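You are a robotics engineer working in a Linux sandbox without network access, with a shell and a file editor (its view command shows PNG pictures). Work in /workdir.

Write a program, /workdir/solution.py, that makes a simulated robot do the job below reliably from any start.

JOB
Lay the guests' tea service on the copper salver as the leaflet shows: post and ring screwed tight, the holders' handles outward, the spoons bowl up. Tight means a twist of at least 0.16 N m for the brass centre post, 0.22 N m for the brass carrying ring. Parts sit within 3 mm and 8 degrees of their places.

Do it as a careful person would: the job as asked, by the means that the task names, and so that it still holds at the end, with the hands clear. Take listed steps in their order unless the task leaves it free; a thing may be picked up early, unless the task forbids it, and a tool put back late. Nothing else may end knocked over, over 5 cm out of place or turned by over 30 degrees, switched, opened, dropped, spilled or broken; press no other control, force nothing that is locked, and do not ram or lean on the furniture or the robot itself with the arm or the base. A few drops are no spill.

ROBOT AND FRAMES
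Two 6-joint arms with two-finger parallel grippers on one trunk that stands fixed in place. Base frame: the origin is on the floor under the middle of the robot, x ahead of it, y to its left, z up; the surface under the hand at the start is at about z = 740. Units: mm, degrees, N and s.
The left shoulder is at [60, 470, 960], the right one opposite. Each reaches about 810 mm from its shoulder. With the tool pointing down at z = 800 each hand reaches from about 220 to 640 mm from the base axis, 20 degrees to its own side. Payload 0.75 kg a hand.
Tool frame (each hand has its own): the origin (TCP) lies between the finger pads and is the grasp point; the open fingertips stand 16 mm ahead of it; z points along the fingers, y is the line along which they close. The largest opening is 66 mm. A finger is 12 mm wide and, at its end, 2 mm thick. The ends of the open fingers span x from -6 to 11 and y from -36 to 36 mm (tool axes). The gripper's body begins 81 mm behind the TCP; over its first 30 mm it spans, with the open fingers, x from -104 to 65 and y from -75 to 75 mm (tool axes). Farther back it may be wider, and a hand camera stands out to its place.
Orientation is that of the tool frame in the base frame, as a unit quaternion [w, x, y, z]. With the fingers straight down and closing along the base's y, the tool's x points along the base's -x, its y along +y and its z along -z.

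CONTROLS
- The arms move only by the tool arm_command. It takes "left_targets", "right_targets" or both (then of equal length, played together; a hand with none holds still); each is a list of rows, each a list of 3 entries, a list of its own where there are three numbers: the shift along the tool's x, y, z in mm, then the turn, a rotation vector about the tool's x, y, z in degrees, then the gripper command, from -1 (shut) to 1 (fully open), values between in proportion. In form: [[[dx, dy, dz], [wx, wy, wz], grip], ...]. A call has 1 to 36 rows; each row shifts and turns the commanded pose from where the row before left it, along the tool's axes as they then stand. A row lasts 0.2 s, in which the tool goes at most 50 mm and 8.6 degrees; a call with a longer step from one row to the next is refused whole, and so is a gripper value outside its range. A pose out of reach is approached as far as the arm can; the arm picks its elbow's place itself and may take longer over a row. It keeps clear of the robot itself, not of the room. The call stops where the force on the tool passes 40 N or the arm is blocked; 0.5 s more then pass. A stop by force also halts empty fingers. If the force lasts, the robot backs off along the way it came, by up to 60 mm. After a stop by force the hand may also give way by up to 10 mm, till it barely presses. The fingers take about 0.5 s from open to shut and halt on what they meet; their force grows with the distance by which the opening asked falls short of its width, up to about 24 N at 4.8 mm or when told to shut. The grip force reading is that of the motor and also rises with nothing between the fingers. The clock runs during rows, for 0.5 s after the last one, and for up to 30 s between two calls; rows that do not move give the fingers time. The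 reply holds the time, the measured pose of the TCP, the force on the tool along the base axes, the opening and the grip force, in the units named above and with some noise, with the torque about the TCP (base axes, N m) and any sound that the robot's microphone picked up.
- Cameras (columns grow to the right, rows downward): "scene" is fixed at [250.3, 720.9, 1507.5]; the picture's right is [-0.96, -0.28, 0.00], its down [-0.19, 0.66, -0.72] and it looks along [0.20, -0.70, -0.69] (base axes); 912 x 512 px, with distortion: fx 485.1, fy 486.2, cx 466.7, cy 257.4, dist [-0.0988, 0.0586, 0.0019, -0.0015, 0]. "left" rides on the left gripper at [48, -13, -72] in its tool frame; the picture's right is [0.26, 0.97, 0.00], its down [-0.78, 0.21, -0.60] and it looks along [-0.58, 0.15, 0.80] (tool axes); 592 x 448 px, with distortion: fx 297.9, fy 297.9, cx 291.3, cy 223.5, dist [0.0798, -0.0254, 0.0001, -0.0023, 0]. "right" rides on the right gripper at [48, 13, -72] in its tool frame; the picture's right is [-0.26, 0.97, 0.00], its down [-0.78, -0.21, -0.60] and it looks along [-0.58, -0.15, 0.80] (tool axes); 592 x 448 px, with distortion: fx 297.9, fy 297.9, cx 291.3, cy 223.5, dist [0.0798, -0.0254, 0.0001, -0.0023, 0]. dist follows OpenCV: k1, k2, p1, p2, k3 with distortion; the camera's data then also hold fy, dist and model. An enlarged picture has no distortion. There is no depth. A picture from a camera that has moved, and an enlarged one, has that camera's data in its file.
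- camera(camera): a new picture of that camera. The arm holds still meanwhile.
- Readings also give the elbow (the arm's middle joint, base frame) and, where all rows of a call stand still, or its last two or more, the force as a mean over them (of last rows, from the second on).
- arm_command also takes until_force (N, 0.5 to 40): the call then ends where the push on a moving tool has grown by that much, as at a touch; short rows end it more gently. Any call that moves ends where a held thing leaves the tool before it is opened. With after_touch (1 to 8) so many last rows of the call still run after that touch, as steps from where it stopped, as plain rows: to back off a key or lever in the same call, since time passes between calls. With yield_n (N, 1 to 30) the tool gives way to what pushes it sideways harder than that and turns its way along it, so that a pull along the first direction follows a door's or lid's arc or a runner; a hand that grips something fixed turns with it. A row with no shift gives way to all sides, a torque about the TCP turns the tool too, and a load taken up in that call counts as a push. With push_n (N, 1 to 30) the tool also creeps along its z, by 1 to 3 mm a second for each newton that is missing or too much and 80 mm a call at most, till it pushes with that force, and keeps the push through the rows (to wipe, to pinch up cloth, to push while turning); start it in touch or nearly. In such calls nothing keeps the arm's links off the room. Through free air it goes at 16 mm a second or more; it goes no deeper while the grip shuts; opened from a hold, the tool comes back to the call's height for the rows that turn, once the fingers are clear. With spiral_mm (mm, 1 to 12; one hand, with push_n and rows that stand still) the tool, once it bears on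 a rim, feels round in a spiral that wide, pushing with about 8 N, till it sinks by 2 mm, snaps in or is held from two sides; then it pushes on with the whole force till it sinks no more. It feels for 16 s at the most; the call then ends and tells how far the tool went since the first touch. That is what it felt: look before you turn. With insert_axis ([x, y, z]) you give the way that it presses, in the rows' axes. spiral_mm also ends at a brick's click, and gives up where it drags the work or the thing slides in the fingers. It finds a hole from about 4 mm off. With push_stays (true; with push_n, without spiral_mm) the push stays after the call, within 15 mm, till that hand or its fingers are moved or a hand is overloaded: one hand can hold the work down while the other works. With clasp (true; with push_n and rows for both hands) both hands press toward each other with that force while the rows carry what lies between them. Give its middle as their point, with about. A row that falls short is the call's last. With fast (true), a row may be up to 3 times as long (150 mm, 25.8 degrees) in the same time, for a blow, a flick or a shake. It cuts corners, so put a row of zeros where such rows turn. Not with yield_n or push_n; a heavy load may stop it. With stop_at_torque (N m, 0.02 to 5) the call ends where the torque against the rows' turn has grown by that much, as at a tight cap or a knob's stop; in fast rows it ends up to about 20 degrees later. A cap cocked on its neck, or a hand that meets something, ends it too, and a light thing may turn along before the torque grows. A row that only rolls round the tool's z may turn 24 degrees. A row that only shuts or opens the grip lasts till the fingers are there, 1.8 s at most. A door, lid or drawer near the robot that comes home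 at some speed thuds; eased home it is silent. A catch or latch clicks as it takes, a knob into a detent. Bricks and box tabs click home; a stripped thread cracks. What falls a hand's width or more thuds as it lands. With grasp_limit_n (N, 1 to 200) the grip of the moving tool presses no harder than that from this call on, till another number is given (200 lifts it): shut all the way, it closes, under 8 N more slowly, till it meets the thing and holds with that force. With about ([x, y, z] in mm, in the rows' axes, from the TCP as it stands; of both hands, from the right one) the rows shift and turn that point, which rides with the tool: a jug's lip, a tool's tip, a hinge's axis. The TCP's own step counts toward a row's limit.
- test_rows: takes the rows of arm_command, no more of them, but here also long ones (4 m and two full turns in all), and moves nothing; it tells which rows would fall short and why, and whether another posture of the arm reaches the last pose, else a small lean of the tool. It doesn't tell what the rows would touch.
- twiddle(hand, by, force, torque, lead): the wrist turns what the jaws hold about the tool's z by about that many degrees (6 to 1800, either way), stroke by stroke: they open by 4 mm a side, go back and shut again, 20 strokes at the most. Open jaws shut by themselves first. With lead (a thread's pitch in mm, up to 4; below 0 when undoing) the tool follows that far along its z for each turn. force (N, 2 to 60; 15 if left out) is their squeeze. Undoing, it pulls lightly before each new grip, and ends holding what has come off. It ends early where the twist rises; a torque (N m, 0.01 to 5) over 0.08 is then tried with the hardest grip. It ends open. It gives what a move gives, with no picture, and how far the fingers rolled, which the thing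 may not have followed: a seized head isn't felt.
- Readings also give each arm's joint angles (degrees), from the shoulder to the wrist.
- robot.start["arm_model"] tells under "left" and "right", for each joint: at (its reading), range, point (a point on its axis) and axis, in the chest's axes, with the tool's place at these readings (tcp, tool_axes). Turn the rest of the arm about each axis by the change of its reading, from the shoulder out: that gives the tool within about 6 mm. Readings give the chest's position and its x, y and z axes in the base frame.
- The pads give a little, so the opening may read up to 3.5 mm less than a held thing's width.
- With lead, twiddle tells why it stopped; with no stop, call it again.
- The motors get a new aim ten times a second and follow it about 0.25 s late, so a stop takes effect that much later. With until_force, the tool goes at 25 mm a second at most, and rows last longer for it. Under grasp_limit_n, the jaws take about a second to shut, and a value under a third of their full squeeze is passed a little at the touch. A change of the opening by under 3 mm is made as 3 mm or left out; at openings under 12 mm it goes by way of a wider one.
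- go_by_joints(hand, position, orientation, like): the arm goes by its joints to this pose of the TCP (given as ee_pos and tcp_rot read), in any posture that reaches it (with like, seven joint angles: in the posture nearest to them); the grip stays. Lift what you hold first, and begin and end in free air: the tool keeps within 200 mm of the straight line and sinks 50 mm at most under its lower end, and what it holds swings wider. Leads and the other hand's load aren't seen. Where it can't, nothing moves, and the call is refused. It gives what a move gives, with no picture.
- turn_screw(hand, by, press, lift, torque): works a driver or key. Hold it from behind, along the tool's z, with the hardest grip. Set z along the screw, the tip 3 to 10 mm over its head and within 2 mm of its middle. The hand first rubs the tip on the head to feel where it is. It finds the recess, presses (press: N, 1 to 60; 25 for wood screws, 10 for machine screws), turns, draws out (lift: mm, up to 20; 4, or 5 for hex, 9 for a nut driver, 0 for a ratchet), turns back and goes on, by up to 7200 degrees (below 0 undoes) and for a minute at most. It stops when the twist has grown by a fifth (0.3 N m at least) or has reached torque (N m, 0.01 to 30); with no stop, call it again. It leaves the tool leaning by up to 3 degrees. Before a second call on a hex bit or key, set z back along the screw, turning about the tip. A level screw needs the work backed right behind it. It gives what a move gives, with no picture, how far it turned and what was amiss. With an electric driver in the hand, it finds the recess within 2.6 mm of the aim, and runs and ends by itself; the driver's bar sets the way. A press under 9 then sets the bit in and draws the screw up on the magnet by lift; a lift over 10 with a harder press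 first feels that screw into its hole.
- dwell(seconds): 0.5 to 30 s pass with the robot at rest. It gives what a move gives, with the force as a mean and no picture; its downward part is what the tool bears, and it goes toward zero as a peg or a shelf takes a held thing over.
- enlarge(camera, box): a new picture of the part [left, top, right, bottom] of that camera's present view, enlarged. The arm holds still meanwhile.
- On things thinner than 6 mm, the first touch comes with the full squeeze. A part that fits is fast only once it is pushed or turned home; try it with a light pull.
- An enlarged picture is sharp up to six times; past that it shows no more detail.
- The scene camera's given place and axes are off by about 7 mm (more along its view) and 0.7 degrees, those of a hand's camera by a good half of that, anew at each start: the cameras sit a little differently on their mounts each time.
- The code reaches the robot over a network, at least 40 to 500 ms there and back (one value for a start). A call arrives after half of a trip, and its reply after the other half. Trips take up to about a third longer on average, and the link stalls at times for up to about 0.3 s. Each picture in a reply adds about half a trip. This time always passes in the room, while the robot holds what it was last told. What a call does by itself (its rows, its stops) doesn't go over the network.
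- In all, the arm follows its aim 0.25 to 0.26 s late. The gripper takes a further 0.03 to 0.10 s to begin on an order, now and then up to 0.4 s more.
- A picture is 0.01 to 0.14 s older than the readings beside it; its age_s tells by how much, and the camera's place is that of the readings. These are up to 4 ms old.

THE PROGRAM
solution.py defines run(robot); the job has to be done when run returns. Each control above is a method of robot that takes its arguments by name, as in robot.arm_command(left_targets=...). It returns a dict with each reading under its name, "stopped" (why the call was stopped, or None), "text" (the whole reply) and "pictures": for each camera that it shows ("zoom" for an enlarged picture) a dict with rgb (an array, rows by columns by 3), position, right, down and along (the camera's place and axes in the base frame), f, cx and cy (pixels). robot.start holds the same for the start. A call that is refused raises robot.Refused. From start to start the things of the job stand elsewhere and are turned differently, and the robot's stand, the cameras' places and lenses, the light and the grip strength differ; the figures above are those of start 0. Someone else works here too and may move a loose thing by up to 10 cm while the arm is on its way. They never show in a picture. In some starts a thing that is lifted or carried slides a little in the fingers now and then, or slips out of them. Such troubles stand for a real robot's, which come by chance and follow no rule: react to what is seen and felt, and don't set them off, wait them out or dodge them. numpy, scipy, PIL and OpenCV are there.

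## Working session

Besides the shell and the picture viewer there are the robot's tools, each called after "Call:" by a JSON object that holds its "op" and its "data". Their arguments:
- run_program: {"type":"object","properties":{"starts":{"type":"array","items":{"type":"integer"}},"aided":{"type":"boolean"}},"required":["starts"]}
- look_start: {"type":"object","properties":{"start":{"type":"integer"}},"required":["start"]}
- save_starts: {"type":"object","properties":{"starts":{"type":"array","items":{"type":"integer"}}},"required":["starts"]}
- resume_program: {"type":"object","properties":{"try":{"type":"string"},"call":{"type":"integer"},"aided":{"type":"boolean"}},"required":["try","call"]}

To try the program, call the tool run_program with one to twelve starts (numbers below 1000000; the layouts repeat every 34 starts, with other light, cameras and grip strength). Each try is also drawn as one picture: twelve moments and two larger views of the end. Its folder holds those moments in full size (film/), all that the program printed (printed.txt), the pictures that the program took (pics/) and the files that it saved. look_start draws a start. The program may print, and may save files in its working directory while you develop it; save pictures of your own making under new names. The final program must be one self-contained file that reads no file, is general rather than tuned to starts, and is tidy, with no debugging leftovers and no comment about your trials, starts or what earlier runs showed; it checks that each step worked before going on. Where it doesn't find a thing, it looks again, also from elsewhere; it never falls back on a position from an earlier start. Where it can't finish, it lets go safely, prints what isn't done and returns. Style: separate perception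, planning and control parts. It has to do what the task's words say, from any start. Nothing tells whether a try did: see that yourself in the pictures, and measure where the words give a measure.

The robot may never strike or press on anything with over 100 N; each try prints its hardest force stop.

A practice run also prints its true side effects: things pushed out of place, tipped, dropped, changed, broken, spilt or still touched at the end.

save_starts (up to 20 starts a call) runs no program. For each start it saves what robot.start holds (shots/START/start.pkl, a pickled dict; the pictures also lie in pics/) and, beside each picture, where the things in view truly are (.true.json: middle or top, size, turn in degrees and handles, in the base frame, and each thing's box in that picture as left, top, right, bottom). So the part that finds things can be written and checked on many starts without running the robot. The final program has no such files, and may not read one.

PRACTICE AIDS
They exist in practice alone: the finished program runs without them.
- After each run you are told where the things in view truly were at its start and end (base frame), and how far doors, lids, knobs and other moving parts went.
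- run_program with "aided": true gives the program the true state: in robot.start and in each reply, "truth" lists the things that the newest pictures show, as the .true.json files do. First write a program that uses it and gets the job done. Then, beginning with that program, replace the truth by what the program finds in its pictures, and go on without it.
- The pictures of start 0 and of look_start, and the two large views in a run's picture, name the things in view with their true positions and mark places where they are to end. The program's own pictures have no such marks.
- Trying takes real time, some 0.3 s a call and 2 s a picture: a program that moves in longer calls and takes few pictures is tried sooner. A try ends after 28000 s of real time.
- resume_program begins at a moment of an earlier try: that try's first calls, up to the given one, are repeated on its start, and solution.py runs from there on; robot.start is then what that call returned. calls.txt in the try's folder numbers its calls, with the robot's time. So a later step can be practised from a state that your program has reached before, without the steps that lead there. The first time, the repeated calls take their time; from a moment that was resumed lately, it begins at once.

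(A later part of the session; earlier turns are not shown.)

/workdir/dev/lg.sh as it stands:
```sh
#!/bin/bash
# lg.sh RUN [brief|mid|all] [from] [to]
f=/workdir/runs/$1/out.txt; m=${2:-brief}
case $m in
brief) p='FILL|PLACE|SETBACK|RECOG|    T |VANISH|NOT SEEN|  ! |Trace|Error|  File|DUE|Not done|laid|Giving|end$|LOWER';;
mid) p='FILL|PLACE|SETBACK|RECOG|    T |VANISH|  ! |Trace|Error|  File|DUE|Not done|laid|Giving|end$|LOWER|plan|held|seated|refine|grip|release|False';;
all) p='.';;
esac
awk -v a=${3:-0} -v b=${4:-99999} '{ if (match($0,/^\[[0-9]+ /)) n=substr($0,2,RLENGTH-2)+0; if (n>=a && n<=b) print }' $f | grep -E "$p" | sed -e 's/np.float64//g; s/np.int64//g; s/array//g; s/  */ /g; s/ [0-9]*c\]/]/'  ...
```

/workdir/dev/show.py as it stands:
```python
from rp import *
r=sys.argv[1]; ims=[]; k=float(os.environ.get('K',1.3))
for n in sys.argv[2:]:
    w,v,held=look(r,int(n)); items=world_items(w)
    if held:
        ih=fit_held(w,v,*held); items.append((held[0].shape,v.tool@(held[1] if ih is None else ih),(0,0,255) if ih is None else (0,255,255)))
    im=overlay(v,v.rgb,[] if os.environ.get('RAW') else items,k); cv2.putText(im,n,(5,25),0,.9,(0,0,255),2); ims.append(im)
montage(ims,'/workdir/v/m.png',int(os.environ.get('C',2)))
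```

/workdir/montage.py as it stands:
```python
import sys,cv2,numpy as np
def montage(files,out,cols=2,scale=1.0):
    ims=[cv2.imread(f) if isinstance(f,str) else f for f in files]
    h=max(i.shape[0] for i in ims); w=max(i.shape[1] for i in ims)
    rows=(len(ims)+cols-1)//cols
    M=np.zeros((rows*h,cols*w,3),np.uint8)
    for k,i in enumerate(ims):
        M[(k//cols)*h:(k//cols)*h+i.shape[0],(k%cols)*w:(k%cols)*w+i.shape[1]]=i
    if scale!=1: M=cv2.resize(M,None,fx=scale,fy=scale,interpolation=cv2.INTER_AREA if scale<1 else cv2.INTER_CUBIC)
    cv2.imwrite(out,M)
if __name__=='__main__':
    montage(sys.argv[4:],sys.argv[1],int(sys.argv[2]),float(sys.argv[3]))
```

```bash
cd /workdir; W=160 dev/lg.sh 027_start2 all 1311 1395 | grep -v "locate\|settle" | head -70; K=1.0 C=3 python3 dev/show.py 027_start2 $(ls runs/027_start2/look_13[1-6]*.pkl | sed 's/.*look_//; s/.pkl//' | awk '$1>=1318' | head -12)
```

```text
[1311 2003s] seated lid [386.1 198.2 847.6] t0.9 y89 moved [-0.1 0.1 -0.2] sup 0.83 [[146.0, 172.0]]
[1311 2003s] PLACE lid 1 off [ 0.7 -0.9 -1.6] tilt 0.9 yaw -1
[1311 2003s] checkpoint 1311
[1311 2003s] FILL spoon 0
[1311 2003s] plan ('spoon', '[530.8 -17.4 750.9] t5.7 y92', 'left', (1.5), None)
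[1311 2003s] grip ((43), 'w', (4.8), ([521.28, -17.07, 847.18]), ([ 0.21, -0.41, -0.89]))
[1315 2012s] seated spoon [531.8 -19. 750.3] t7.4 y96 moved [ 1. -1.6 -0.6] sup 0.67 [[61.0, 87.0]]
[1315 2012s] grip ((43), 'w', (4.8), ([519.42, -17.72, 846.24]), ([ 0.27, -0.41, -0.87]))
[1316 2014s] slide 70.0 err [0.8 0.27 2.35] [ 0.06 -0.13 -0.02] F [-0.4, 0.8, -1.1]
[1317 2016s] slide 70.0 err [0.91 0.23 1.47] [0.04 0.12 0.28] F [-4.1, 5.0, -0.9]
[1318 2016s] seated spoon [531.9 -19.3 750.1] t4.5 y156 moved [ 0.1 -0.3 -0.2] sup 0.43 [[43.0, 95.0]]
[1318 2016s] SETBACK the spoon isn't where it was
Setback: the spoon isn't where it was.
[1319 2018s] slide 70.0 err [ 0.39 -0.91 0.62] [-0.23 -0.17 0.18] F [4.9, -4.8, 0.9]
[1320 2018s] grip 40 gap 39.4 0.0
[1327 2039s] seated spoon [451.4 184. 756. ] t0.0 y0 moved [0. 0. 0.] sup 0.0 [[0.0, 0.0], [0.0, 0.0], [0.0, 0.0]]
[1327 2039s] seated spoon [318.5 184.2 756. ] t0.0 y0 moved [0. 0. 0.] sup 0.0 [[0.0, 0.0], [0.0, 0.0], [0.0, 0.0]]
[1327 2039s] seated spoon [318.2 51.3 756. ] t0.0 y0 moved [0. 0. 0.] sup 0.0 [[0.0, 0.0], [0.0, 0.0], [0.0, 0.0]]
[1327 2039s] seated spoon [450.5 50.3 755.7] t4.2 y54 moved [-0.7 -0.8 -0.3] sup 0.36 [[37.0, 78.0], [17.0, 68.0], [15.0, 44.0]]
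[1327 2039s] seated spoon [530.2 -15.8 751.1] t5.7 y96 moved [ 1.1 1.5 -0.9] sup 0.6 [[32.0, 56.0], [17.0, 22.0], [26.0, 42.0]]
[1327 2039s] PLACE spoon None off [ 4.4 -100.3 -5.2] tilt 5.7 yaw 51
[1327 2039s] RECOGNISE [ 60.57 -215.93] [220.57 -55.93] True 3 views; missing [] 
 T spoon [525. -17. 803.] t6 None
[1327 2039s] checkpoint 1327
[1327 2039s] FILL spoon 0
[1327 2039s] plan ('spoon', '[530.2 -15.8 751.1] t5.7 y96', 'left', (1.6), None)
[1328 2047s] grip ((42), 'w', (4.8), ([520.79, -17.44, 847.29]), ([ 0.14, -0.48, -0.87]))
[1330 2053s] seated spoon [534. -17.6 750.6] t8.7 y102 moved [ 3.7 -1.8 -0.5] sup 0.64 [[66.0, 98.0]]
[1330 2053s] grip ((43), 'w', (4.8), ([519.32, -18. , 846.17]), ([ 0.23, -0.41, -0.88]))
[1331 2056s] slide 70.0 err [-0.22 0.46 -2.04] [0.2 0.24 0.12] F [3.2, -1.9, -0.7]
[1332 2057s] slide 70.0 err [0.91 0.48 0.55] [-0.04 0. 0.4 ] F [2.3, -3.1, -0.7]
[1333 2057s] seated spoon [530.8 -20.3 749.9] t6.7 y95 moved [-3.1 -2.7 -0.7] sup 0.65 [[67.0, 99.0]]
[1334 2060s] slide 22.0 err [0.9 0.11 0.56] [-0.11 -0.14 -0.15] F [5.5, -4.0, 0.0]
[1336 2062s] grip 0 gap 4.1 32.9
[1337 2064s] slide 70.0 err [-0.4 -1.56 4.23] [-0.28 -0.44 0.28] F [2.3, -2.9, 1.1]
[1338 2064s] held spoon change [-1.8 -0.1 -0.3 -1.6 2.2 -2.1] foot [42.8 1.1 85.6] [536.3 -18.4 809. ] t9.5 y105 sup 0.79 [[101.0, 124.0]] gap 3.8
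[1338 2064s] release (0, '[451.4 184. 756. ] t0.0 y30', ([-0.41, -0.2 , -0.89]))
[1342 2073s] held spoon change [ 0.2 0.6 -0.3 -2.3 -3.4 -2.6] foot [38. 3.3 87.7] [448.3 178.7 809.1] t3.5 y33 sup 0.79 [[94.0, 114.0]] gap 3.8
[1342 2073s] release (0, '[449.1 185.6 756. ] t0.0 y30', ([-0.38, -0.14, -0.91]))
[1343 2076s] slide 70.0 err [0.24 0.58 0.5 ] [-0.08 0. 0.11] F [2.3, -1.9, 0.1]
[1344 2076s] held spoon change [ 0. -0.1 0.1 -0. -0.4 0.3] foot [37.4 3.4 88. ] [448.8 185.9 808.3] t0.4 y30 sup 0.76 [[90.0, 114.0]] gap 3.8
[1344 2076s] release (0, '[449.2 185.5 756. ] t0.0 y30', ([-0.38, -0.14, -0.92]))
[1348 2081s] dip err [ 0.08 0.26 -0.29] F [-4.6, 3.0, 6.8]
[1349 2082s] slide 22.0 err [ 0.9 -0.88 4.59] [-0.32 -0.33 -0.53] F [-6.2, 3.9, 4.8]
[1350 2083s] slide 22.0 err [ 1.17 -1.08 4.64] [-0.21 -0.41 -0.46] F [-7.2, 3.4, 5.6]
[1350 2083s] LOWER short 38.6
[1351 2085s] slide 70.0 err [ 1.02 -0.17 -0.7 ] [-0.14 0.14 -0.02] F [1.6, -0.6, -1.1]
[1352 2085s] held spoon change [-0. -0. 0.2 0.1 -0.3 -0.7] foot [37. 2.8 88.3] [450.7 184.6 807.3] t0.7 y31 sup 0.73 [[85.0, 112.0]] gap 3.8
[1352 2085s] release (0, '[449.3 185.3 756. ] t0.0 y75', ([-0.16, -0.36, -0.92]))
[1356 2091s] held spoon change [ 0.2 -0.5 0.1 2.4 2.7 6.1] foot [41. 2.8 86.7] [451.8 188.9 808.8] t2.5 y68 sup 0.74 [[94.0, 123.0]] gap 3.8
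[1356 2091s] release (0, '[449.9 185.3 756. ] t0.0 y75', ([-0.13, -0.42, -0.9 ]))
[1357 2093s] slide 70.0 err [-0.16 -0.22 0.36] [-0. -0.02 -0.06] F [2.5, -1.0, -0.3]
[1358 2093s] held spoon change [-0.1 0.1 0.1 0.5 -2.2 1.7] foot [37.5 3.4 88.4] [449.2 181.5 808.7] t2.2 y74 sup 0.75 [[95.0, 122.0]] gap 3.8
[1358 2093s] release (0, '[450. 185.3 756. ] t0.0 y75', ([-0.12, -0.38, -0.92]))
[1362 2099s] dip err [ 0.45 -0.16 0.02] F [-3.6, 1.5, 7.8]
[1363 2100s] slide 22.0 err [ 2.4 -1.43 5.03] [ 0.13 -0.33 -0.2 ] F [-5.7, 3.1, 5.5]
[1364 2101s] slide 22.0 err [ 2.47 -1.4 5.06] [ 0.12 -0.35 -0.31] F [-1.2, 0.6, 9.3]
[1364 2101s] LOWER short 39.1
[1365 2103s] slide 70.0 err [-0.82 -0.07 -1.23] [ 0.15 -0.13 -0.02] F [0.6, -0.1, -1.3]
[1366 2103s] held spoon change [ 3.7 -0.1 1.2 -2.8 -0.8 -6.9] foot [40.4 3.2 89.9] [452.1 185.9 804.4] t1.1 y83 sup 0.79 [[102.0, 125.0]] gap 3.8
[1366 2103s] release (0, '[451.2 185. 756. ] t0.0 y120', ([ 0.14, -0.37, -0.92]))
[1370 2109s] held spoon change [ 2.2 -0.2 0.8 -2.9 1.3 -5.6] foot [44.9 3.5 89.6] [452.8 189.2 808.6] t1.5 y126 sup 0.71 [[92.0, 126.0]] gap 3.8
[1370 2109s] release (0, '[451.9 186. 756. ] t0.0 y119', ([ 0.09, -0.41, -0.91]))
[1371 2112s] slide 70.0 err [-1.4 -0.16 -0.14] [0.19 0.06 0.05] F [0.3, -0.7, -0.2]
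[1372 2112s] held spoon change [ 3.3 -0.2 1.2 2.1 -0.9 4.2] foot [46.5 3.3 91.6] [449. 186.5 805.8] t1.1 y115 sup 0.64 [[92.0, 140.0]] gap 3.8
[1372 2112s] release (0, '[452. 185.6 756. ] t0.0 y119', ([ 0.12, -0.38, -0.92]))
[1373 2114s] slide 70.0 err [0.22 0.99 0.41] [ 0.01 0.02 -0.03] F [-1.1, 0.6, -0.2]
[1374 2114s] held spoon change [ 0.1 -0.3 0.2 -0.1 -1.3 0.8] foot [44.5 3.8 92.8] [454.6 184.1 807.6] t1.3 y119 sup 0.65 [[94.0, 139.0]] gap 3.8
[1374 2114s] release (0, '[451.9 185.7 756. ] t0.0 y119', ([ 0.11, -0.36, -0.93]))
[1383 2126s] dip err [-0.64 1.03 -4.4 ] F [-2.1, 1.8, 0.5]
```

View /workdir/v/m.png

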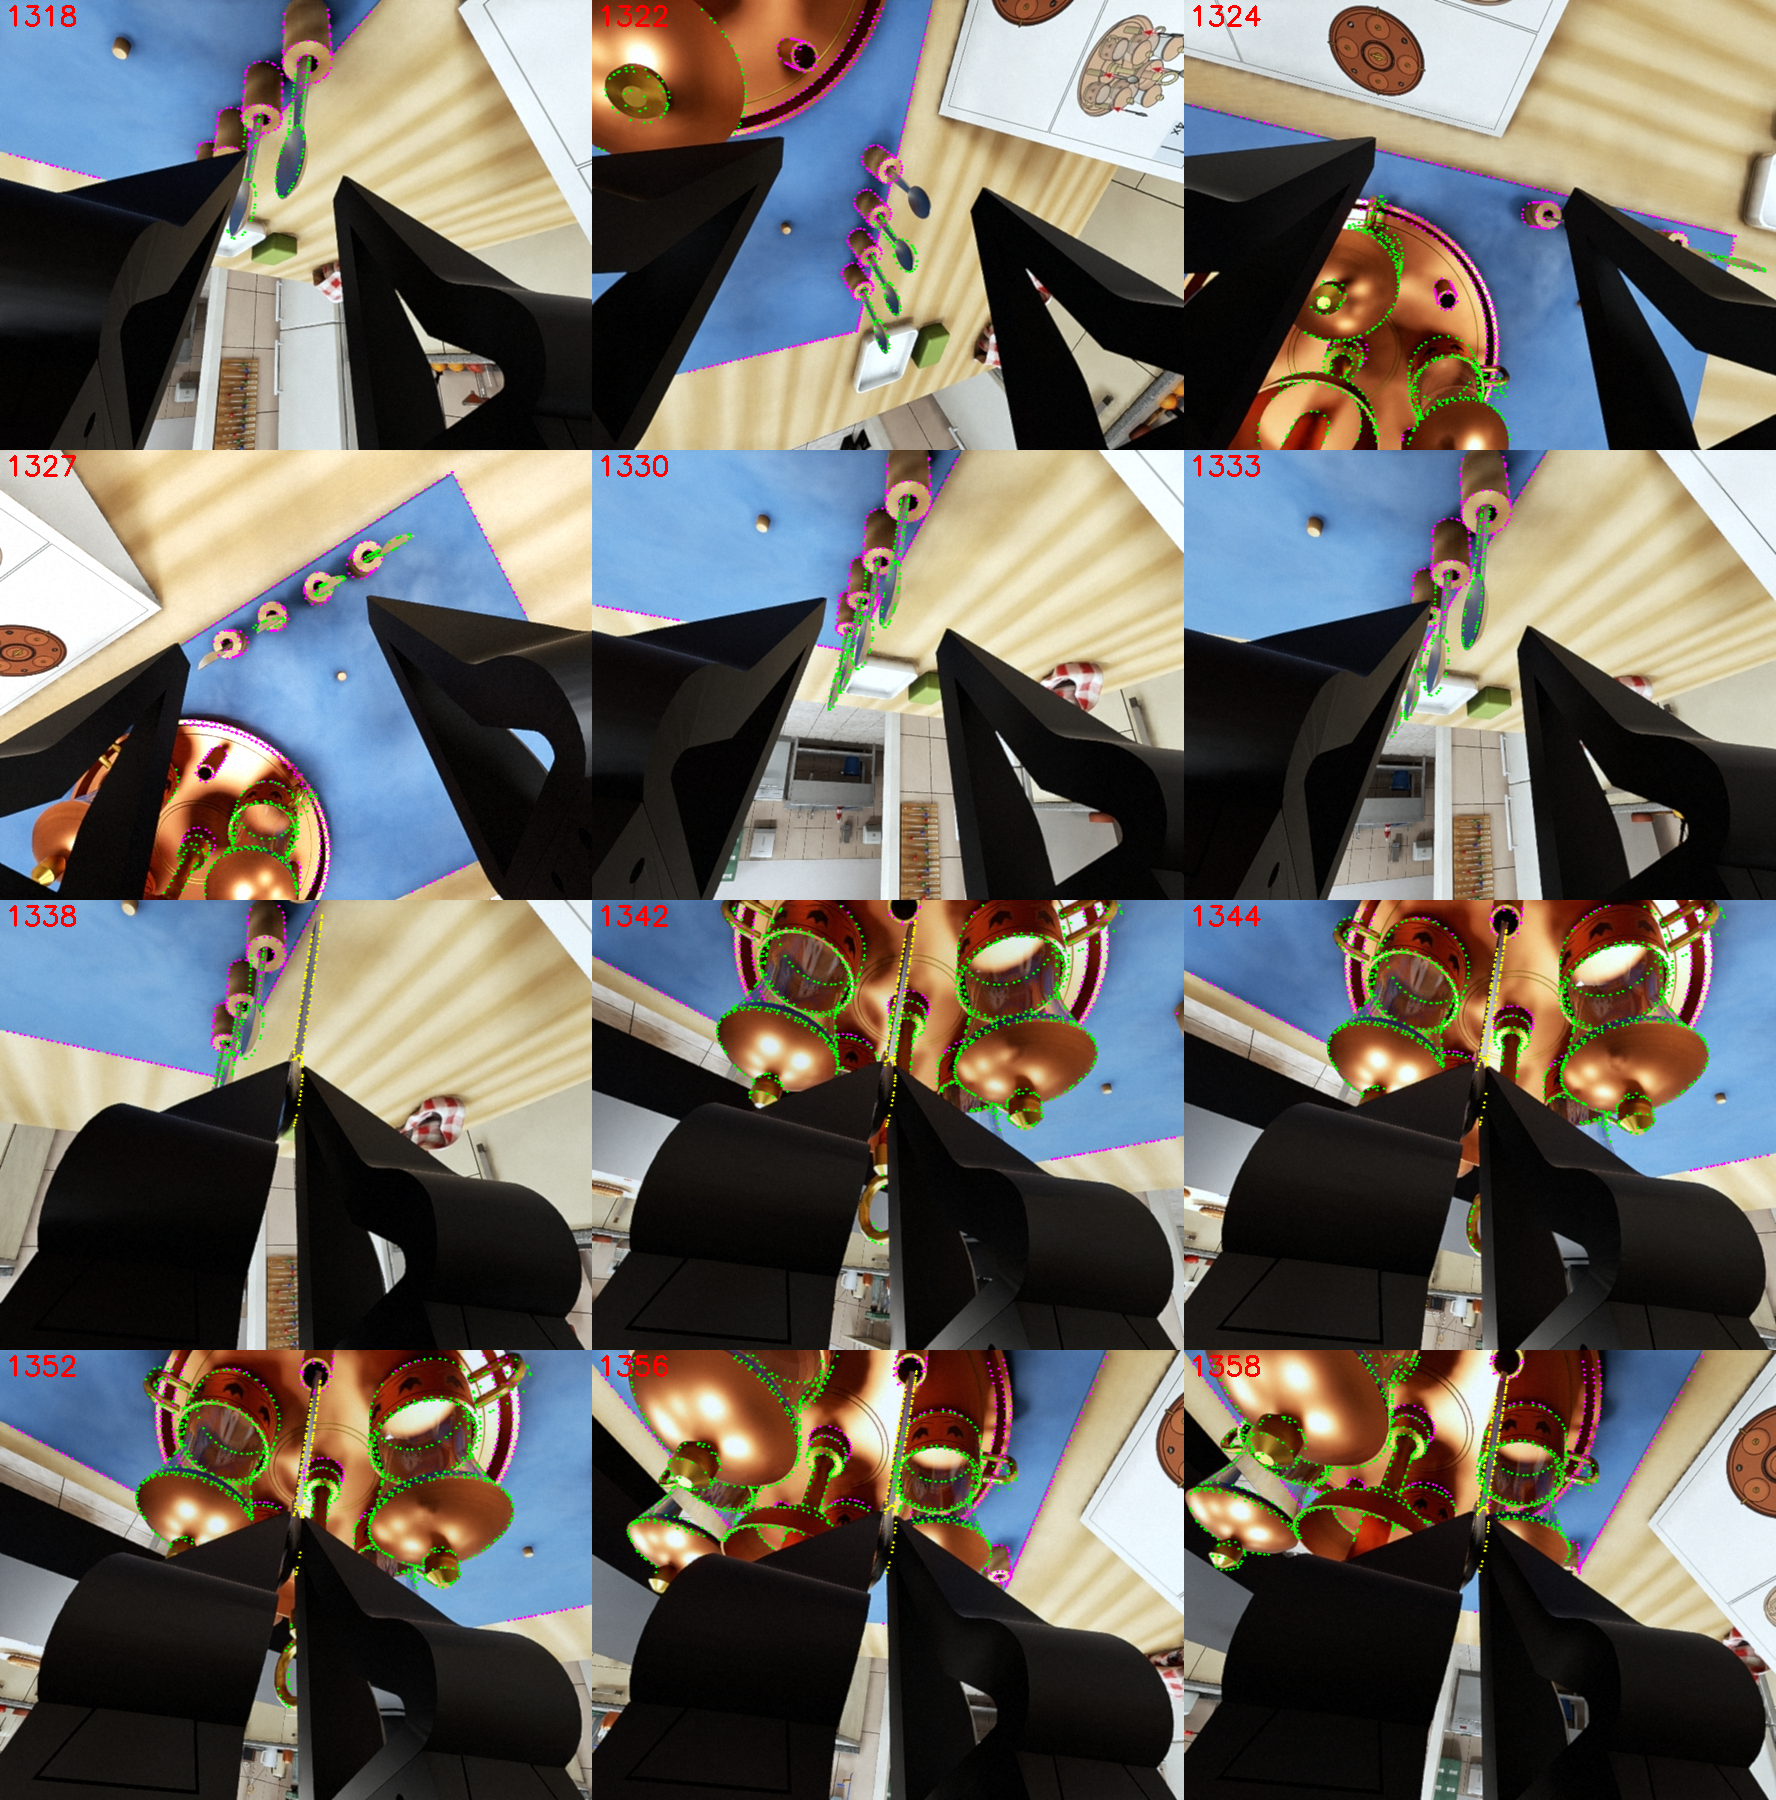

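```bash
cd /workdir; W=165 dev/lg.sh 027_start15 all 68 92 | grep -v "settle 0" | head -32; echo; W=165 dev/lg.sh 027_start15 all 128 205 | awk '!/twist/ || NR%4==0' | head -50
```

```text
[68 197s] locate right True mat [539.22 173.04 0.08 -0.26 -0.19 0.04] trim [ 0.03 -0.37 -0.04 0.01 -0.02 0.04] tool [358. -71. 955.]
[68 197s] refine glass [386. 578.1 757.8] t86.8 y-173 moved [-5.6 0.3 -5.5] sup 0.59 [[23.0, 76.0], [87.0, 110.0], [72.0, 116.0]]
[68 197s] refine glass [399.7 141. 798. ] t115.6 y-91 moved [0.2 5.7 1.9] sup 0.17 [[29.0, 86.0], [10.0, 107.0], [19.0, 138.0]]
[68 197s] refine glass [398.7 68.7 795. ] t108.0 y-89 moved [-0.9 -3.6 -1.1] sup 0.33 [[40.0, 82.0], [23.0, 105.0]]
[68 197s] refine glass [400.7 147.1 791.6] t111.4 y-88 moved [ 1.2 -4.2 -4.5] sup 0.2 [[31.0, 78.0], [15.0, 106.0], [18.0, 135.0]]
[68 197s] refine glass [398.3 111.8 796.5] t110.7 y-90 moved [-1.2 -4.5 0.4] sup 0.25 [[1.0, 29.0], [48.0, 78.0], [14.0, 138.0]]
[68 197s] RECOGNISE [-200. -445.] [262. 485.] False 30 views; missing [] 
 T glass [381. 621. 760.] t87 None
[68 197s] checkpoint 68
[68 197s] FILL post 0
[68 197s] plan ('post', '[610.8 -26.8 752.1] t0.1 y16', 'right', (4.5), ([408.19, 47.66, 752. ]))
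[68 197s] grip ((4), 'w', (27.6), ([608.51, -29. , 828.91]), ([ 0.45, 0.46, -0.77]))
[70 213s] locate right True mat [539.28 173.1 0.09 -0.26 -0.19 0.04] trim [-0.51 0.54 0.34 -0.01 -0.05 0.04] tool [579. -60. 882.]
[70 213s] refine post [611.3 -26.7 751.8] t0.1 y16 moved [ 0.4 0.1 -0.3] sup 0.89 [[194.0, 213.0]]
[70 213s] grip ((4), 'w', (27.6), ([609.06, -28.91, 828.6 ]), ([ 0.44, 0.46, -0.77]))
[71 215s] slide 70.0 err [ 0.81 -0.84 2.11] [ 0.06 -0.17 -0.08] F [-3.3, -2.5, -1.2]
[72 216s] slide 70.0 err [ 0.64 -0.84 2.72] [ 0.09 -0.12 -0.01] F [-0.6, 0.0, -0.7]
[73 216s] locate right True mat [539.26 173.02 0.09 -0.27 -0.19 0.03] trim [-0.7 0.47 0.39 -0.01 -0.06 0.06] tool [600. -40. 849.]
[73 216s] refine post [611.4 -26.8 751.8] t0.1 y16 moved [ 0.1 -0. 0. ] sup 0.88 [[260.0, 292.0]]
[74 220s] slide 22.0 err [ 0.57 -0.47 1.73] [0.07 0.2 0. ] F [-0.5, 0.9, -0.9]
[84 233s] settle 10 err [-0.14 -0.64 3.25]
[85 234s] grip 0 gap 27.3 20.3
[86 236s] slide 70.0 err [-0.95 -1.44 -5.21] [-0.17 0.42 0.31] F [5.0, 4.2, -2.2]
[87 236s] locate right True mat [539.24 172.93 0.08 -0.28 -0.18 0.03] trim [-0.53 0.23 0.25 0.01 -0.04 0.07] tool [608. -31. 839.]
[87 236s] held post change [ 0.6 -0.1 -0. 0.1 -2.5 0.1] foot [46.7 0.6 65.4] [611.9 -26.6 758.5] t2.1 y136 sup 0.85 [[264.0, 308.0]] gap 27.3
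[87 236s] release (None, '[408.2 47.7 752. ] t0.0 y90', ([ 0.62, -0. , -0.79]))
[89 240s] ! arm_command stopped in row 5 (right hand): the force on the tool passed its limit at 40 N (the readings are from after the stop); the commanded pose is n
[89 240s] SETBACK the right arm was stopped: stopped in row 5 (right hand): the force on the tool passed its limit at 40 N (the readings are from after the stop); th
Setback: the right arm was stopped: stopped in row 5 (right hand): the force on the tool passed its limit at 40 N (the readings are from after the stop); the command
[90 240s] locate right True mat [539.25 172.92 0.08 -6.92 3.99 0.65] trim [ 0.01 -0.63 -0.07 0.04 -0.01 0.03] tool [597. -33. 867.]
[90 240s] held post change [ 0.2 0. -0.2 0. -0.7 -0.1] foot [46.1 0.6 65.7] [594.4 -33.6 787. ] t3.7 y135 sup 0.84 [[264.0, 312.0]] gap 27.3
[90 240s] release (None, '[408.2 47.5 752. ] t0.0 y90', ([ 0.61, -0. , -0.8 ]))

[129 312s] locate left True mat [539.23 172.78 0.06 -0.7 -0.06 0.01] trim [ 0.14 -0.34 -0.24 -0.05 0.03 0. ] tool [537. 173. 865.]
[129 312s] held post change [-0.4 0.2 0.6 -0. 0.2 -0. ] foot [ 1.4 0.7 79. ] [536.9 172.4 785.9] t0.2 y0 sup 0.67 [[216.0, 317.0]] gap 27.3
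[129 312s] release (0, '[538.5 172.7 764. ] t0.0 y0', ([-0.01, -0.03, -1. ]))
[135 320s] settle 5 err [ 3.98 -2.29 14.67]
[136 323s] dip err [-0.11 0.24 -2.15] F [0.3, -1.2, 0.7]
[137 324s] slide 22.0 err [ 0.16 -0.36 6.89] [ 0.15 -0.22 -0.02] F [7.7, -4.8, 2.0]
[138 325s] slide 22.0 err [ 0.14 -0.42 6.84] [ 0.32 -0.15 0.06] F [-12.8, 8.1, 5.4]
[139 326s] slide 22.0 err [ 0.42 -0.61 6.76] [ 0.33 -0.15 0.06] F [-13.2, 7.8, 5.2]
[139 326s] LOWER short 4.3
[142 331s] twist 22 0.05 roll 124 [539.77 172.68 846.98] F [-12.6, 6.9, 3.0] 27.0
[146 336s] grip 56.0 gap 56.1 0.1
[148 340s] locate left True mat [539.27 172.73 0.06 0.04 -0.71 0.06] trim [-0.66 0.5 -0.01 0.01 -0.08 -0.05] tool [541. 171. 849.]
[148 340s] seated post [538.7 172.2 767.3] t0.1 y-106 moved [-1. 3.5 -0.5] sup 0.71 [[231.0, 323.0]]
[149 342s] slide 22.0 err [ 1.57 -0.01 2.29] [ 0.02 0.27 -0.35] F [2.5, -1.7, -0.7]
[151 345s] settle 2 err [0.43 0.41 0.17]
[152 347s] grip 0 gap 27.3 19.9
[156 353s] twist 22 0.02 roll -80 [540.22 171.65 844.9 ] F [-2.4, 1.1, 5.7] 27.3
[160 359s] twist 22 0.04 roll 6 [540.82 171.37 844.33] F [-12.9, 8.0, 2.7] 27.0
[164 364s] twist 22 0.03 roll 90 [541.76 170.61 843.99] F [-8.6, 5.9, 3.0] 27.3
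[168 369s] twist 13 0.08 roll 165 [541.9 170.27 843.33] F [-11.1, 6.6, 2.2] 27.0
[170 372s] grip 56.0 gap 56.1 0.1
[172 375s] locate left True mat [539.33 172.66 0.05 2.51 -1.92 0.06] trim [-0.62 0.55 0.16 0.04 -0.07 -0.05] tool [543. 169. 849.]
[172 375s] seated post [541.2 170.9 766.1] t0.1 y-107 moved [ 0.3 -0.3 0.9] sup 0.68 [[226.0, 327.0]]
[173 378s] slide 22.0 err [2.24 0.09 4.2 ] [-0. 0.38 0.04] F [5.6, -2.9, 0.4]
[183 392s] settle 10 err [-1.97 2.3 -2.58]
[184 394s] grip 0 gap 27.3 19.3
[186 396s] twist 22 0.02 roll -121 [542.21 173.9 840.09] F [-8.4, 4.9, 2.3] 27.3
[190 402s] twist 22 -0.03 roll -36 [550.38 167.94 838.86] F [0.4, 1.3, 6.5] 27.3
[194 407s] twist 22 0.03 roll 48 [551.38 161.44 837.21] F [-13.5, 8.0, 3.3] 25.8
[198 413s] twist 22 0.01 roll 132 [546.57 163.78 837.02] F [8.6, -4.2, -5.1] 25.8
[202 418s] grip 56.0 gap 55.5 0.2
[204 421s] locate left True mat [539.4 172.59 0.05 10.95 -7.77 -0.16] trim [-0.75 0.53 0.05 0.06 -0.07 0.01] tool [547. 165. 839.]
[204 421s] seated post [553.7 161.4 765.7] t0.8 y-106 moved [-1.7 -0. 3.2] sup 0.35 [[111.0, 312.0]]
[204 421s] SETBACK the post isn't where it was
Setback: the post isn't where it was.
[205 425s] slide 70.0 err [ 1.35 0.27 11.02] [0.85 3.5 0.06] F [-0.1, 0.9, 1.3]
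```

```bash
cd /workdir; W=165 dev/lg.sh 027_start23 all 38 135 | grep -v "settle 0\|locate\|  T " | head -75
```

```text
[38 98s] seated spoon [ 578. -121. 751.6] t6.6 y89 moved [ 2.3 -0.5 -0.4] sup 0.8 [[0.0, 0.0], [0.0, 0.0], [0.0, 0.0], [0.0, 0.0], [0.0, 0.0], [0.0, 0.0], [0.0, 0.0]
[38 98s] PLACE spoon None off [ 4.6 -100.9 -4.8] tilt 6.6 yaw 44
[38 98s] seated spoon [ 576.9 -162.5 751.2] t5.8 y88 moved [ 1.8 0.1 -0.8] sup 0.84 [[0.0, 0.0], [0.0, 0.0], [0.0, 0.0], [0.0, 0.0], [0.0, 0.0], [0.0, 0.0], [0.0, 0.
[38 98s] PLACE spoon None off [ -24.9 -130.6 -5. ] tilt 5.8 yaw 44
[38 98s] seated spoon [ 576.8 -204.7 751.2] t6.2 y90 moved [ 2.2 -0.1 -0.8] sup 0.85 [[0.0, 0.0], [0.0, 0.0], [0.0, 0.0], [0.0, 0.0], [0.0, 0.0], [0.0, 0.0], [0.0, 0
[38 98s] PLACE spoon None off [ -54.5 -160.3 -5.1] tilt 6.2 yaw 45
[38 98s] seated spoon [ 575.8 -246.2 751.6] t5.8 y88 moved [ 1.7 0.4 -0.4] sup 0.69 [[0.0, 0.0], [0.0, 0.0], [0.0, 0.0], [0.0, 0.0], [0.0, 0.0], [0.0, 0.0], [0.0, 0.
[38 98s] PLACE spoon None off [ -84.3 -190. -4.7] tilt 5.8 yaw 43
[38 98s] refine holder [487.9 208.9 752.5] t0.2 y95 moved [ 0.6 -1.6 0.5] sup 0.71 [[99.0, 120.0], [128.0, 199.0], [171.0, 239.0]]
[38 98s] refine holder [316.5 211.7 751.3] t0.3 y89 moved [ 1.2 -1. -0.7] sup 0.77 [[103.0, 129.0], [133.0, 168.0], [143.0, 191.0]]
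[38 98s] refine holder [402.1 210.3 752.4] t0.2 y89 moved [-1.2 -1.3 0.4] sup 0.64 [[123.0, 171.0], [95.0, 169.0], [116.0, 176.0]]
[38 98s] refine holder [574.1 208.5 752.3] t0.5 y89 moved [-1.1 -1. 0.3] sup 0.74 [[104.0, 158.0], [125.0, 154.0], [185.0, 246.0]]
[38 98s] refine holder [ 392.9 -385.5 733.9] t7.5 y109 moved [ 1.2 -1.3 -6.1] sup 0.38 [[21.0, 90.0], [112.0, 252.0]]
[38 98s] refine dish [ 298.3 -178.7 751.9] t0.1 y-5 moved [ 0. 0.4 -0.1] sup 0.78 [[143.0, 190.0], [156.0, 184.0], [155.0, 200.0]]
[38 98s] refine dish [ 312.2 -302.2 752.2] t0.3 y0 moved [-0.5 1. 0.2] sup 0.22 [[32.0, 157.0], [34.0, 149.0], [45.0, 203.0]]
[38 98s] refine dish [ 399. -379.4 740.2] t0.2 y-1 moved [-0.7 1. 0.2] sup 0.24 [[38.0, 142.0], [53.0, 231.0]]
[38 98s] refine dish [ 559.8 -377.9 740.4] t1.4 y-0 moved [0. 0.5 0.4] sup 0.26 [[52.0, 180.0], [52.0, 188.0], [47.0, 220.0]]
[38 98s] refine dish [ 570.2 -301.6 752.2] t0.3 y2 moved [5.4 0.9 0.2] sup 0.25 [[47.0, 189.0], [59.0, 215.0], [53.0, 233.0]]
[38 98s] refine lid [ 567.6 -303.6 751.5] t0.2 y0 moved [-1.2 -1.1 -0.5] sup 0.91 [[74.0, 81.0], [77.0, 87.0], [95.0, 97.0]]
[38 98s] refine lid [ 560.3 -381.4 739.8] t0.1 y-0 moved [ 0.6 1. -0.2] sup 0.87 [[65.0, 75.0], [63.0, 79.0], [90.0, 92.0]]
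[38 98s] refine lid [ 309.6 -300.5 751.8] t0.2 y-0 moved [ 0.9 -1.3 -0.2] sup 0.84 [[59.0, 67.0], [75.0, 88.0]]
[38 98s] refine lid [ 392.7 -382.2 739.7] t0.0 y0 moved [ 1. -2. -0.3] sup 0.82 [[42.0, 63.0], [93.0, 97.0]]
[38 98s] refine glass [489.6 328.6 752.3] t0.1 y-0 moved [ 0.8 -1.9 0.3] sup 0.8 [[74.0, 89.0], [108.0, 127.0], [101.0, 132.0]]
[38 98s] refine glass [575.2 327.7 752. ] t0.5 y0 moved [-1.5 2.3 0. ] sup 0.76 [[56.0, 91.0], [76.0, 102.0], [118.0, 134.0]]
[38 98s] refine glass [403.3 329.7 752.2] t0.3 y-0 moved [-1.5 -1.9 0.2] sup 0.81 [[66.0, 97.0], [90.0, 108.0], [138.0, 152.0]]
[38 98s] refine glass [278.4 407.4 740. ] t0.4 y-1 moved [ 0.6 -1.9 0. ] sup 0.73 [[55.0, 78.0], [74.0, 100.0], [92.0, 121.0]]
[38 98s] refine glass [278.3 407.2 740. ] t0.2 y1 moved [ 0.8 22.9 -3.6] sup 0.67 [[61.0, 76.0], [78.0, 100.0], [61.0, 119.0]]
[38 98s] refine post [ 502.1 -185.1 752.1] t0.3 y-6 moved [-0.1 0.5 0.1] sup 0.86 [[141.0, 168.0], [106.0, 117.0]]
[38 98s] refine ring [ 425. -184.5 752.2] t0.1 y90 moved [-1.2 0.2 0.2] sup 0.79 [[55.0, 62.0], [40.0, 55.0], [68.0, 86.0]]
[38 98s] RECOGNISE [-200. -445.] [262. 485.] False 16 views; missing [] 
 T spoon [ 572. -121. 803.] t7 None 
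 T spoon [ 572. -163. 803.] t6 None 
 T spoon [ 571. -205. 803.] t6 None 
 T spoon [ 571. -247. 803.] t6 None 
 T holder [316. 212. 772.] t0 None 
 T holder [574. 208. 773.] t0 None 
 T holder [488. 209. 773.] t0 None 
 T holder [402. 210. 773.] t0 None 
 T dish [ 298. -179. 769.] t0 None 
 T lid [ 568. -304. 770.] t0 None 
 T lid [ 310. -300. 770.] t0 None 
 T lid [ 560. -381. 758.] t0 None 
 T lid [ 393. -382. 758.] t0 None 
 T glass [404. 330. 795.] t0 None 
 T glass [490. 329. 795.] t0 None 
 T glass [575. 327. 795.] t0 None 
 T glass [279. 407. 783.] t0 None 
 T post [ 502. -185. 814.] t0 None 
 T ring [ 425. -185. 779.] t0 None
[38 98s] checkpoint 38
[38 98s] FILL post 0
[38 98s] plan ('post', '[ 502.1 -185.1 752.1] t0.3 y-6', 'right', (4.7), None)
[38 98s] grip ((11), 'w', (27.6), ([ 501.77, -184.34, 830.08]), ([ 0.04, -0.08, -1. ]))
[40 115s] refine post [ 501.8 -184.9 752. ] t0.1 y-7 moved [-0.4 0.3 -0.1] sup 0.85 [[162.0, 187.0]]
[40 115s] grip ((11), 'w', (27.6), ([ 501.59, -184.31, 829.94]), ([ 0.03, -0.08, -1. ]))
[41 118s] slide 70.0 err [-0.08 -0.34 1.12] [-0.17 -0.24 -0.27] F [0.5, 0.4, -0.9]
[42 120s] slide 70.0 err [-0.78 0.73 0.52] [ 0.07 -0.13 -0.07] F [-2.8, -2.3, -0.4]
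[43 120s] refine post [ 501.7 -184.8 752.1] t0.1 y-7 moved [0.1 0.1 0.2] sup 0.82 [[234.0, 280.0]]
[44 124s] slide 22.0 err [-0.91 0.12 0.81] [ 0.14 -0.12 -0.03] F [-4.5, -2.9, -0.6]
[49 132s] settle 5 err [-0.35 -0.18 -0.38]
[50 134s] grip 0 gap 27.0 32.8
[51 135s] slide 70.0 err [-0.64 -0.5 -4.28] [ 0.44 -0.12 0.12] F [4.2, 3.4, -3.1]
[52 135s] held post change [ 0.1 -0.3 -0.4 -0.6 -0.1 0.2] foot [ 6.8 1.2 77.6] [ 500.9 -185.8 759.9] t0.4 y23 sup 0.78 [[254.0, 323.0]] gap 27.0
[52 135s] release (0, '[432.5 15.4 764. ] t0.0 y157', ([ 0.05, 0.07, -1. ]))
[56 147s] held post change [-0.1 -0.1 0.1 0. 0.2 -0. ] foot [ 6.9 1. 77.7] [431.7 14.8 791.5] t0.2 y157 sup 0.75 [[247.0, 325.0]] gap 27.0
[56 147s] release (0, '[432.9 15.9 764. ] t0.0 y157', ([ 0.05, 0.08, -1. ]))
[66 165s] settle 9 err [ 2.33 2.99 12.33]
[67 167s] dip err [1.98 2.18 1.97] F [-2.6, -3.7, 4.3]
[68 169s] slide 22.0 err [1.46 1.92 5.03] [ 0.56 -0.14 -0.79] F [-3.6, -5.4, 5.1]
[69 170s] slide 22.0 err [1.61 2. 5.12] [ 0.54 -0.01 -0.79] F [4.0, 4.9, 9.7]
[69 170s] LOWER short 9.1
[70 172s] slide 70.0 err [-1.46 -1.68 -2.93] [-0.01 0.01 -0.01] F [-2.6, -3.8, -2.2]
[71 172s] held post change [-0.8 -0.1 0.7 -0.2 1.7 0. ] foot [ 8.4 1.2 78.1] [433.4 16.4 785.3] t1.6 y157 sup 0.73 [[240.0, 325.0]] gap 27.0
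[71 172s] release (None, '[300.4 -95.1 752. ] t0.0 y15', ([ 0.01, -0.12, -0.99]))
[72 175s] ! arm_command stopped in row 3 (right hand): the force on the tool passed its limit at 40 N (the readings are from after the stop); the commanded pose is n
```

```bash
cd /workdir; grep -h "stopped in row" runs/027_start15/out.txt runs/027_start23/out.txt | grep "  ! " | cut -c1-700 | head -3; sed -n '86,92p' runs/027_start15/calls.txt | cut -c1-300; K=0.9 C=3 RAW=1 python3 dev/show.py 027_start15 87 90; cp v/m.png v/a.png;  K=0.9 C=3 RAW=1 python3 dev/show.py 027_start23 71 73; python3 montage.py v/m.png 2 1 v/a.png v/m.png; cat src/a_geometry.py | sed -n '/^SIDE/,$p' | head -120
```

```text
[89 240s 51c]   ! arm_command stopped in row 5 (right hand): the force on the tool passed its limit at 40 N (the readings are from after the stop); the commanded pose is now the measured one ['stops so far: 1, the hardest at 40 N', 'stopped in row 5 (right hand): the force on the tool passed its limit at 40 N (the readings are from after the stop); the commanded pose is now the measured one']
[303 574s 63c]   ! arm_command stopped in row 4 (left hand): the held thing left the tool; the commanded pose is now the measured one ['stops so far: 1, the hardest at 40 N', 'stopped in row 4 (left hand): the held thing left the tool; the commanded pose is now the measured one']
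[72 175s 22c]   ! arm_command stopped in row 3 (right hand): the force on the tool passed its limit at 40 N (the readings are from after the stop); the commanded pose is now the measured one ['stops so far: 1, the hardest at 40 N', 'stopped in row 3 (right hand): the force on the tool passed its limit at 40 N (the readings are from after the stop); the commanded pose is now the measured one']
86 235.8 s arm_command
87 236.0 s enlarge
88 238.3 s arm_command
89 239.8 s arm_command
90 240.1 s enlarge
91 241.8 s go_by_joints
92 243.5 s arm_command
SIDE = {"left": 1, "right": -1}
SHOULDER = {hand: np.array([60.0, 470.0 * side, 960.0]) for hand, side in SIDE.items()}
ELBOW_OFFSET, UPPER_ARM, FOREARM, HAND_LENGTH = 59.55, 300.0, 300.0, 199.7
UPPER_SPAN, UPPER_CRANK = np.hypot(ELBOW_OFFSET, UPPER_ARM), np.arctan2(ELBOW_OFFSET, UPPER_ARM)
FULL_OPENING, FINGERTIP = 66.0, 16.0
CAMERA_MOUNT = {
    "left": shift(48.3, -12.8, -72.05) @ turn(Z, -104.86 * DEG) @ turn(X, 36.61 * DEG) @ turn(Z, np.pi),
    "right": shift(48.3, 12.8, -72.67) @ turn(Z, -75.14 * DEG) @ turn(X, 36.61 * DEG) @ turn(Z, np.pi),
}


def joint_frames(hand, q):
    """The frames of the six joints and that of the tool."""
    waist = shift(*SHOULDER[hand]) @ turn(Z, q[..., 0])
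    shoulder = waist @ turn(Y, q[..., 1])
    elbow = shoulder @ shift(ELBOW_OFFSET, 0, UPPER_ARM) @ turn(Y, q[..., 2])
    forearm = elbow @ shift(z=FOREARM) @ turn(Z, q[..., 3])
    wrist = forearm @ turn(Y, q[..., 4])
    roll = wrist @ turn(Z, q[..., 5])
    return waist, shoulder, elbow, forearm, wrist, roll, roll @ shift(z=HAND_LENGTH)


def tool_pose(hand, q):
    return joint_frames(hand, q)[-1]


def joint_axes(frames):
    """A point on each joint's axis, and the direction of that axis."""
    points = np.stack([frame[..., :3, 3] for frame in frames[:6]], -2)
    return points, np.stack([frame[..., :3, axis] for frame, axis in zip(frames, (Z, Y, Y, Z, Y, Z))], -2)


def jacobian(hand, q, point):
    """How a point that rides with the tool shifts, and how the tool turns, for each joint's motion."""
    points, axes = joint_axes(joint_frames(hand, q))
    return np.vstack([np.cross(axes, point - points).T, axes.T])


def weight_torques(hand, q):
    """The torque (N m) that the arm's own weight puts on each joint."""
    frames = joint_frames(hand, q)
    points, axes = joint_axes(frames)
    loads = ((0.8, points[..., 1:3, :].mean(-2), 2), (0.8, points[..., 2:4, :].mean(-2), 3),
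             (0.9, carry(frames[-1], [-12.0, 0.0, -110.0]), 6))
    torques = np.zeros(q.shape)
    for mass, centre, joints in loads:
        levers = np.cross(centre[..., None, :] - points, -9.81e-3 * mass * UP)
        torques[..., :joints] += np.sum(levers * axes, -1)[..., :joints]
    return torques


def wrist_of(pose):
    return pose[..., :3, 3] - HAND_LENGTH * pose[..., :3, 2]


def joints_for(hand, pose):
    """The joint angles for the tool pose(s), elbow up; NaN where the arm is too short."""
    reach = wrist_of(pose) - SHOULDER[hand]
    cosine = (np.sum(reach ** 2, -1) - UPPER_SPAN ** 2 - FOREARM ** 2) / (2 * UPPER_SPAN * FOREARM)
    bend = np.arccos(np.where(np.abs(cosine) < 1, cosine, np.nan))
    waist = np.arctan2(reach[..., 1], reach[..., 0])
    shoulder = (np.arctan2(norm(reach[..., :2]), reach[..., 2]) - UPPER_CRANK
                - np.arctan2(FOREARM * np.sin(bend), UPPER_SPAN + FOREARM * cosine))
    return with_wrist(waist, shoulder, bend + UPPER_CRANK, pose)


def with_wrist(waist, shoulder, elbow, pose):
    """All six joint angles, the last three chosen to give the tool the pose's orientation."""
    rest = turn(Y, -shoulder - elbow) @ turn(Z, -waist) @ pose
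    return np.stack(np.broadcast_arrays(waist, shoulder, elbow, np.arctan2(rest[..., 1, 2], rest[..., 0, 2]),
                                        tilt_of(rest), np.arctan2(rest[..., 2, 1], -rest[..., 2, 0])), -1)
```

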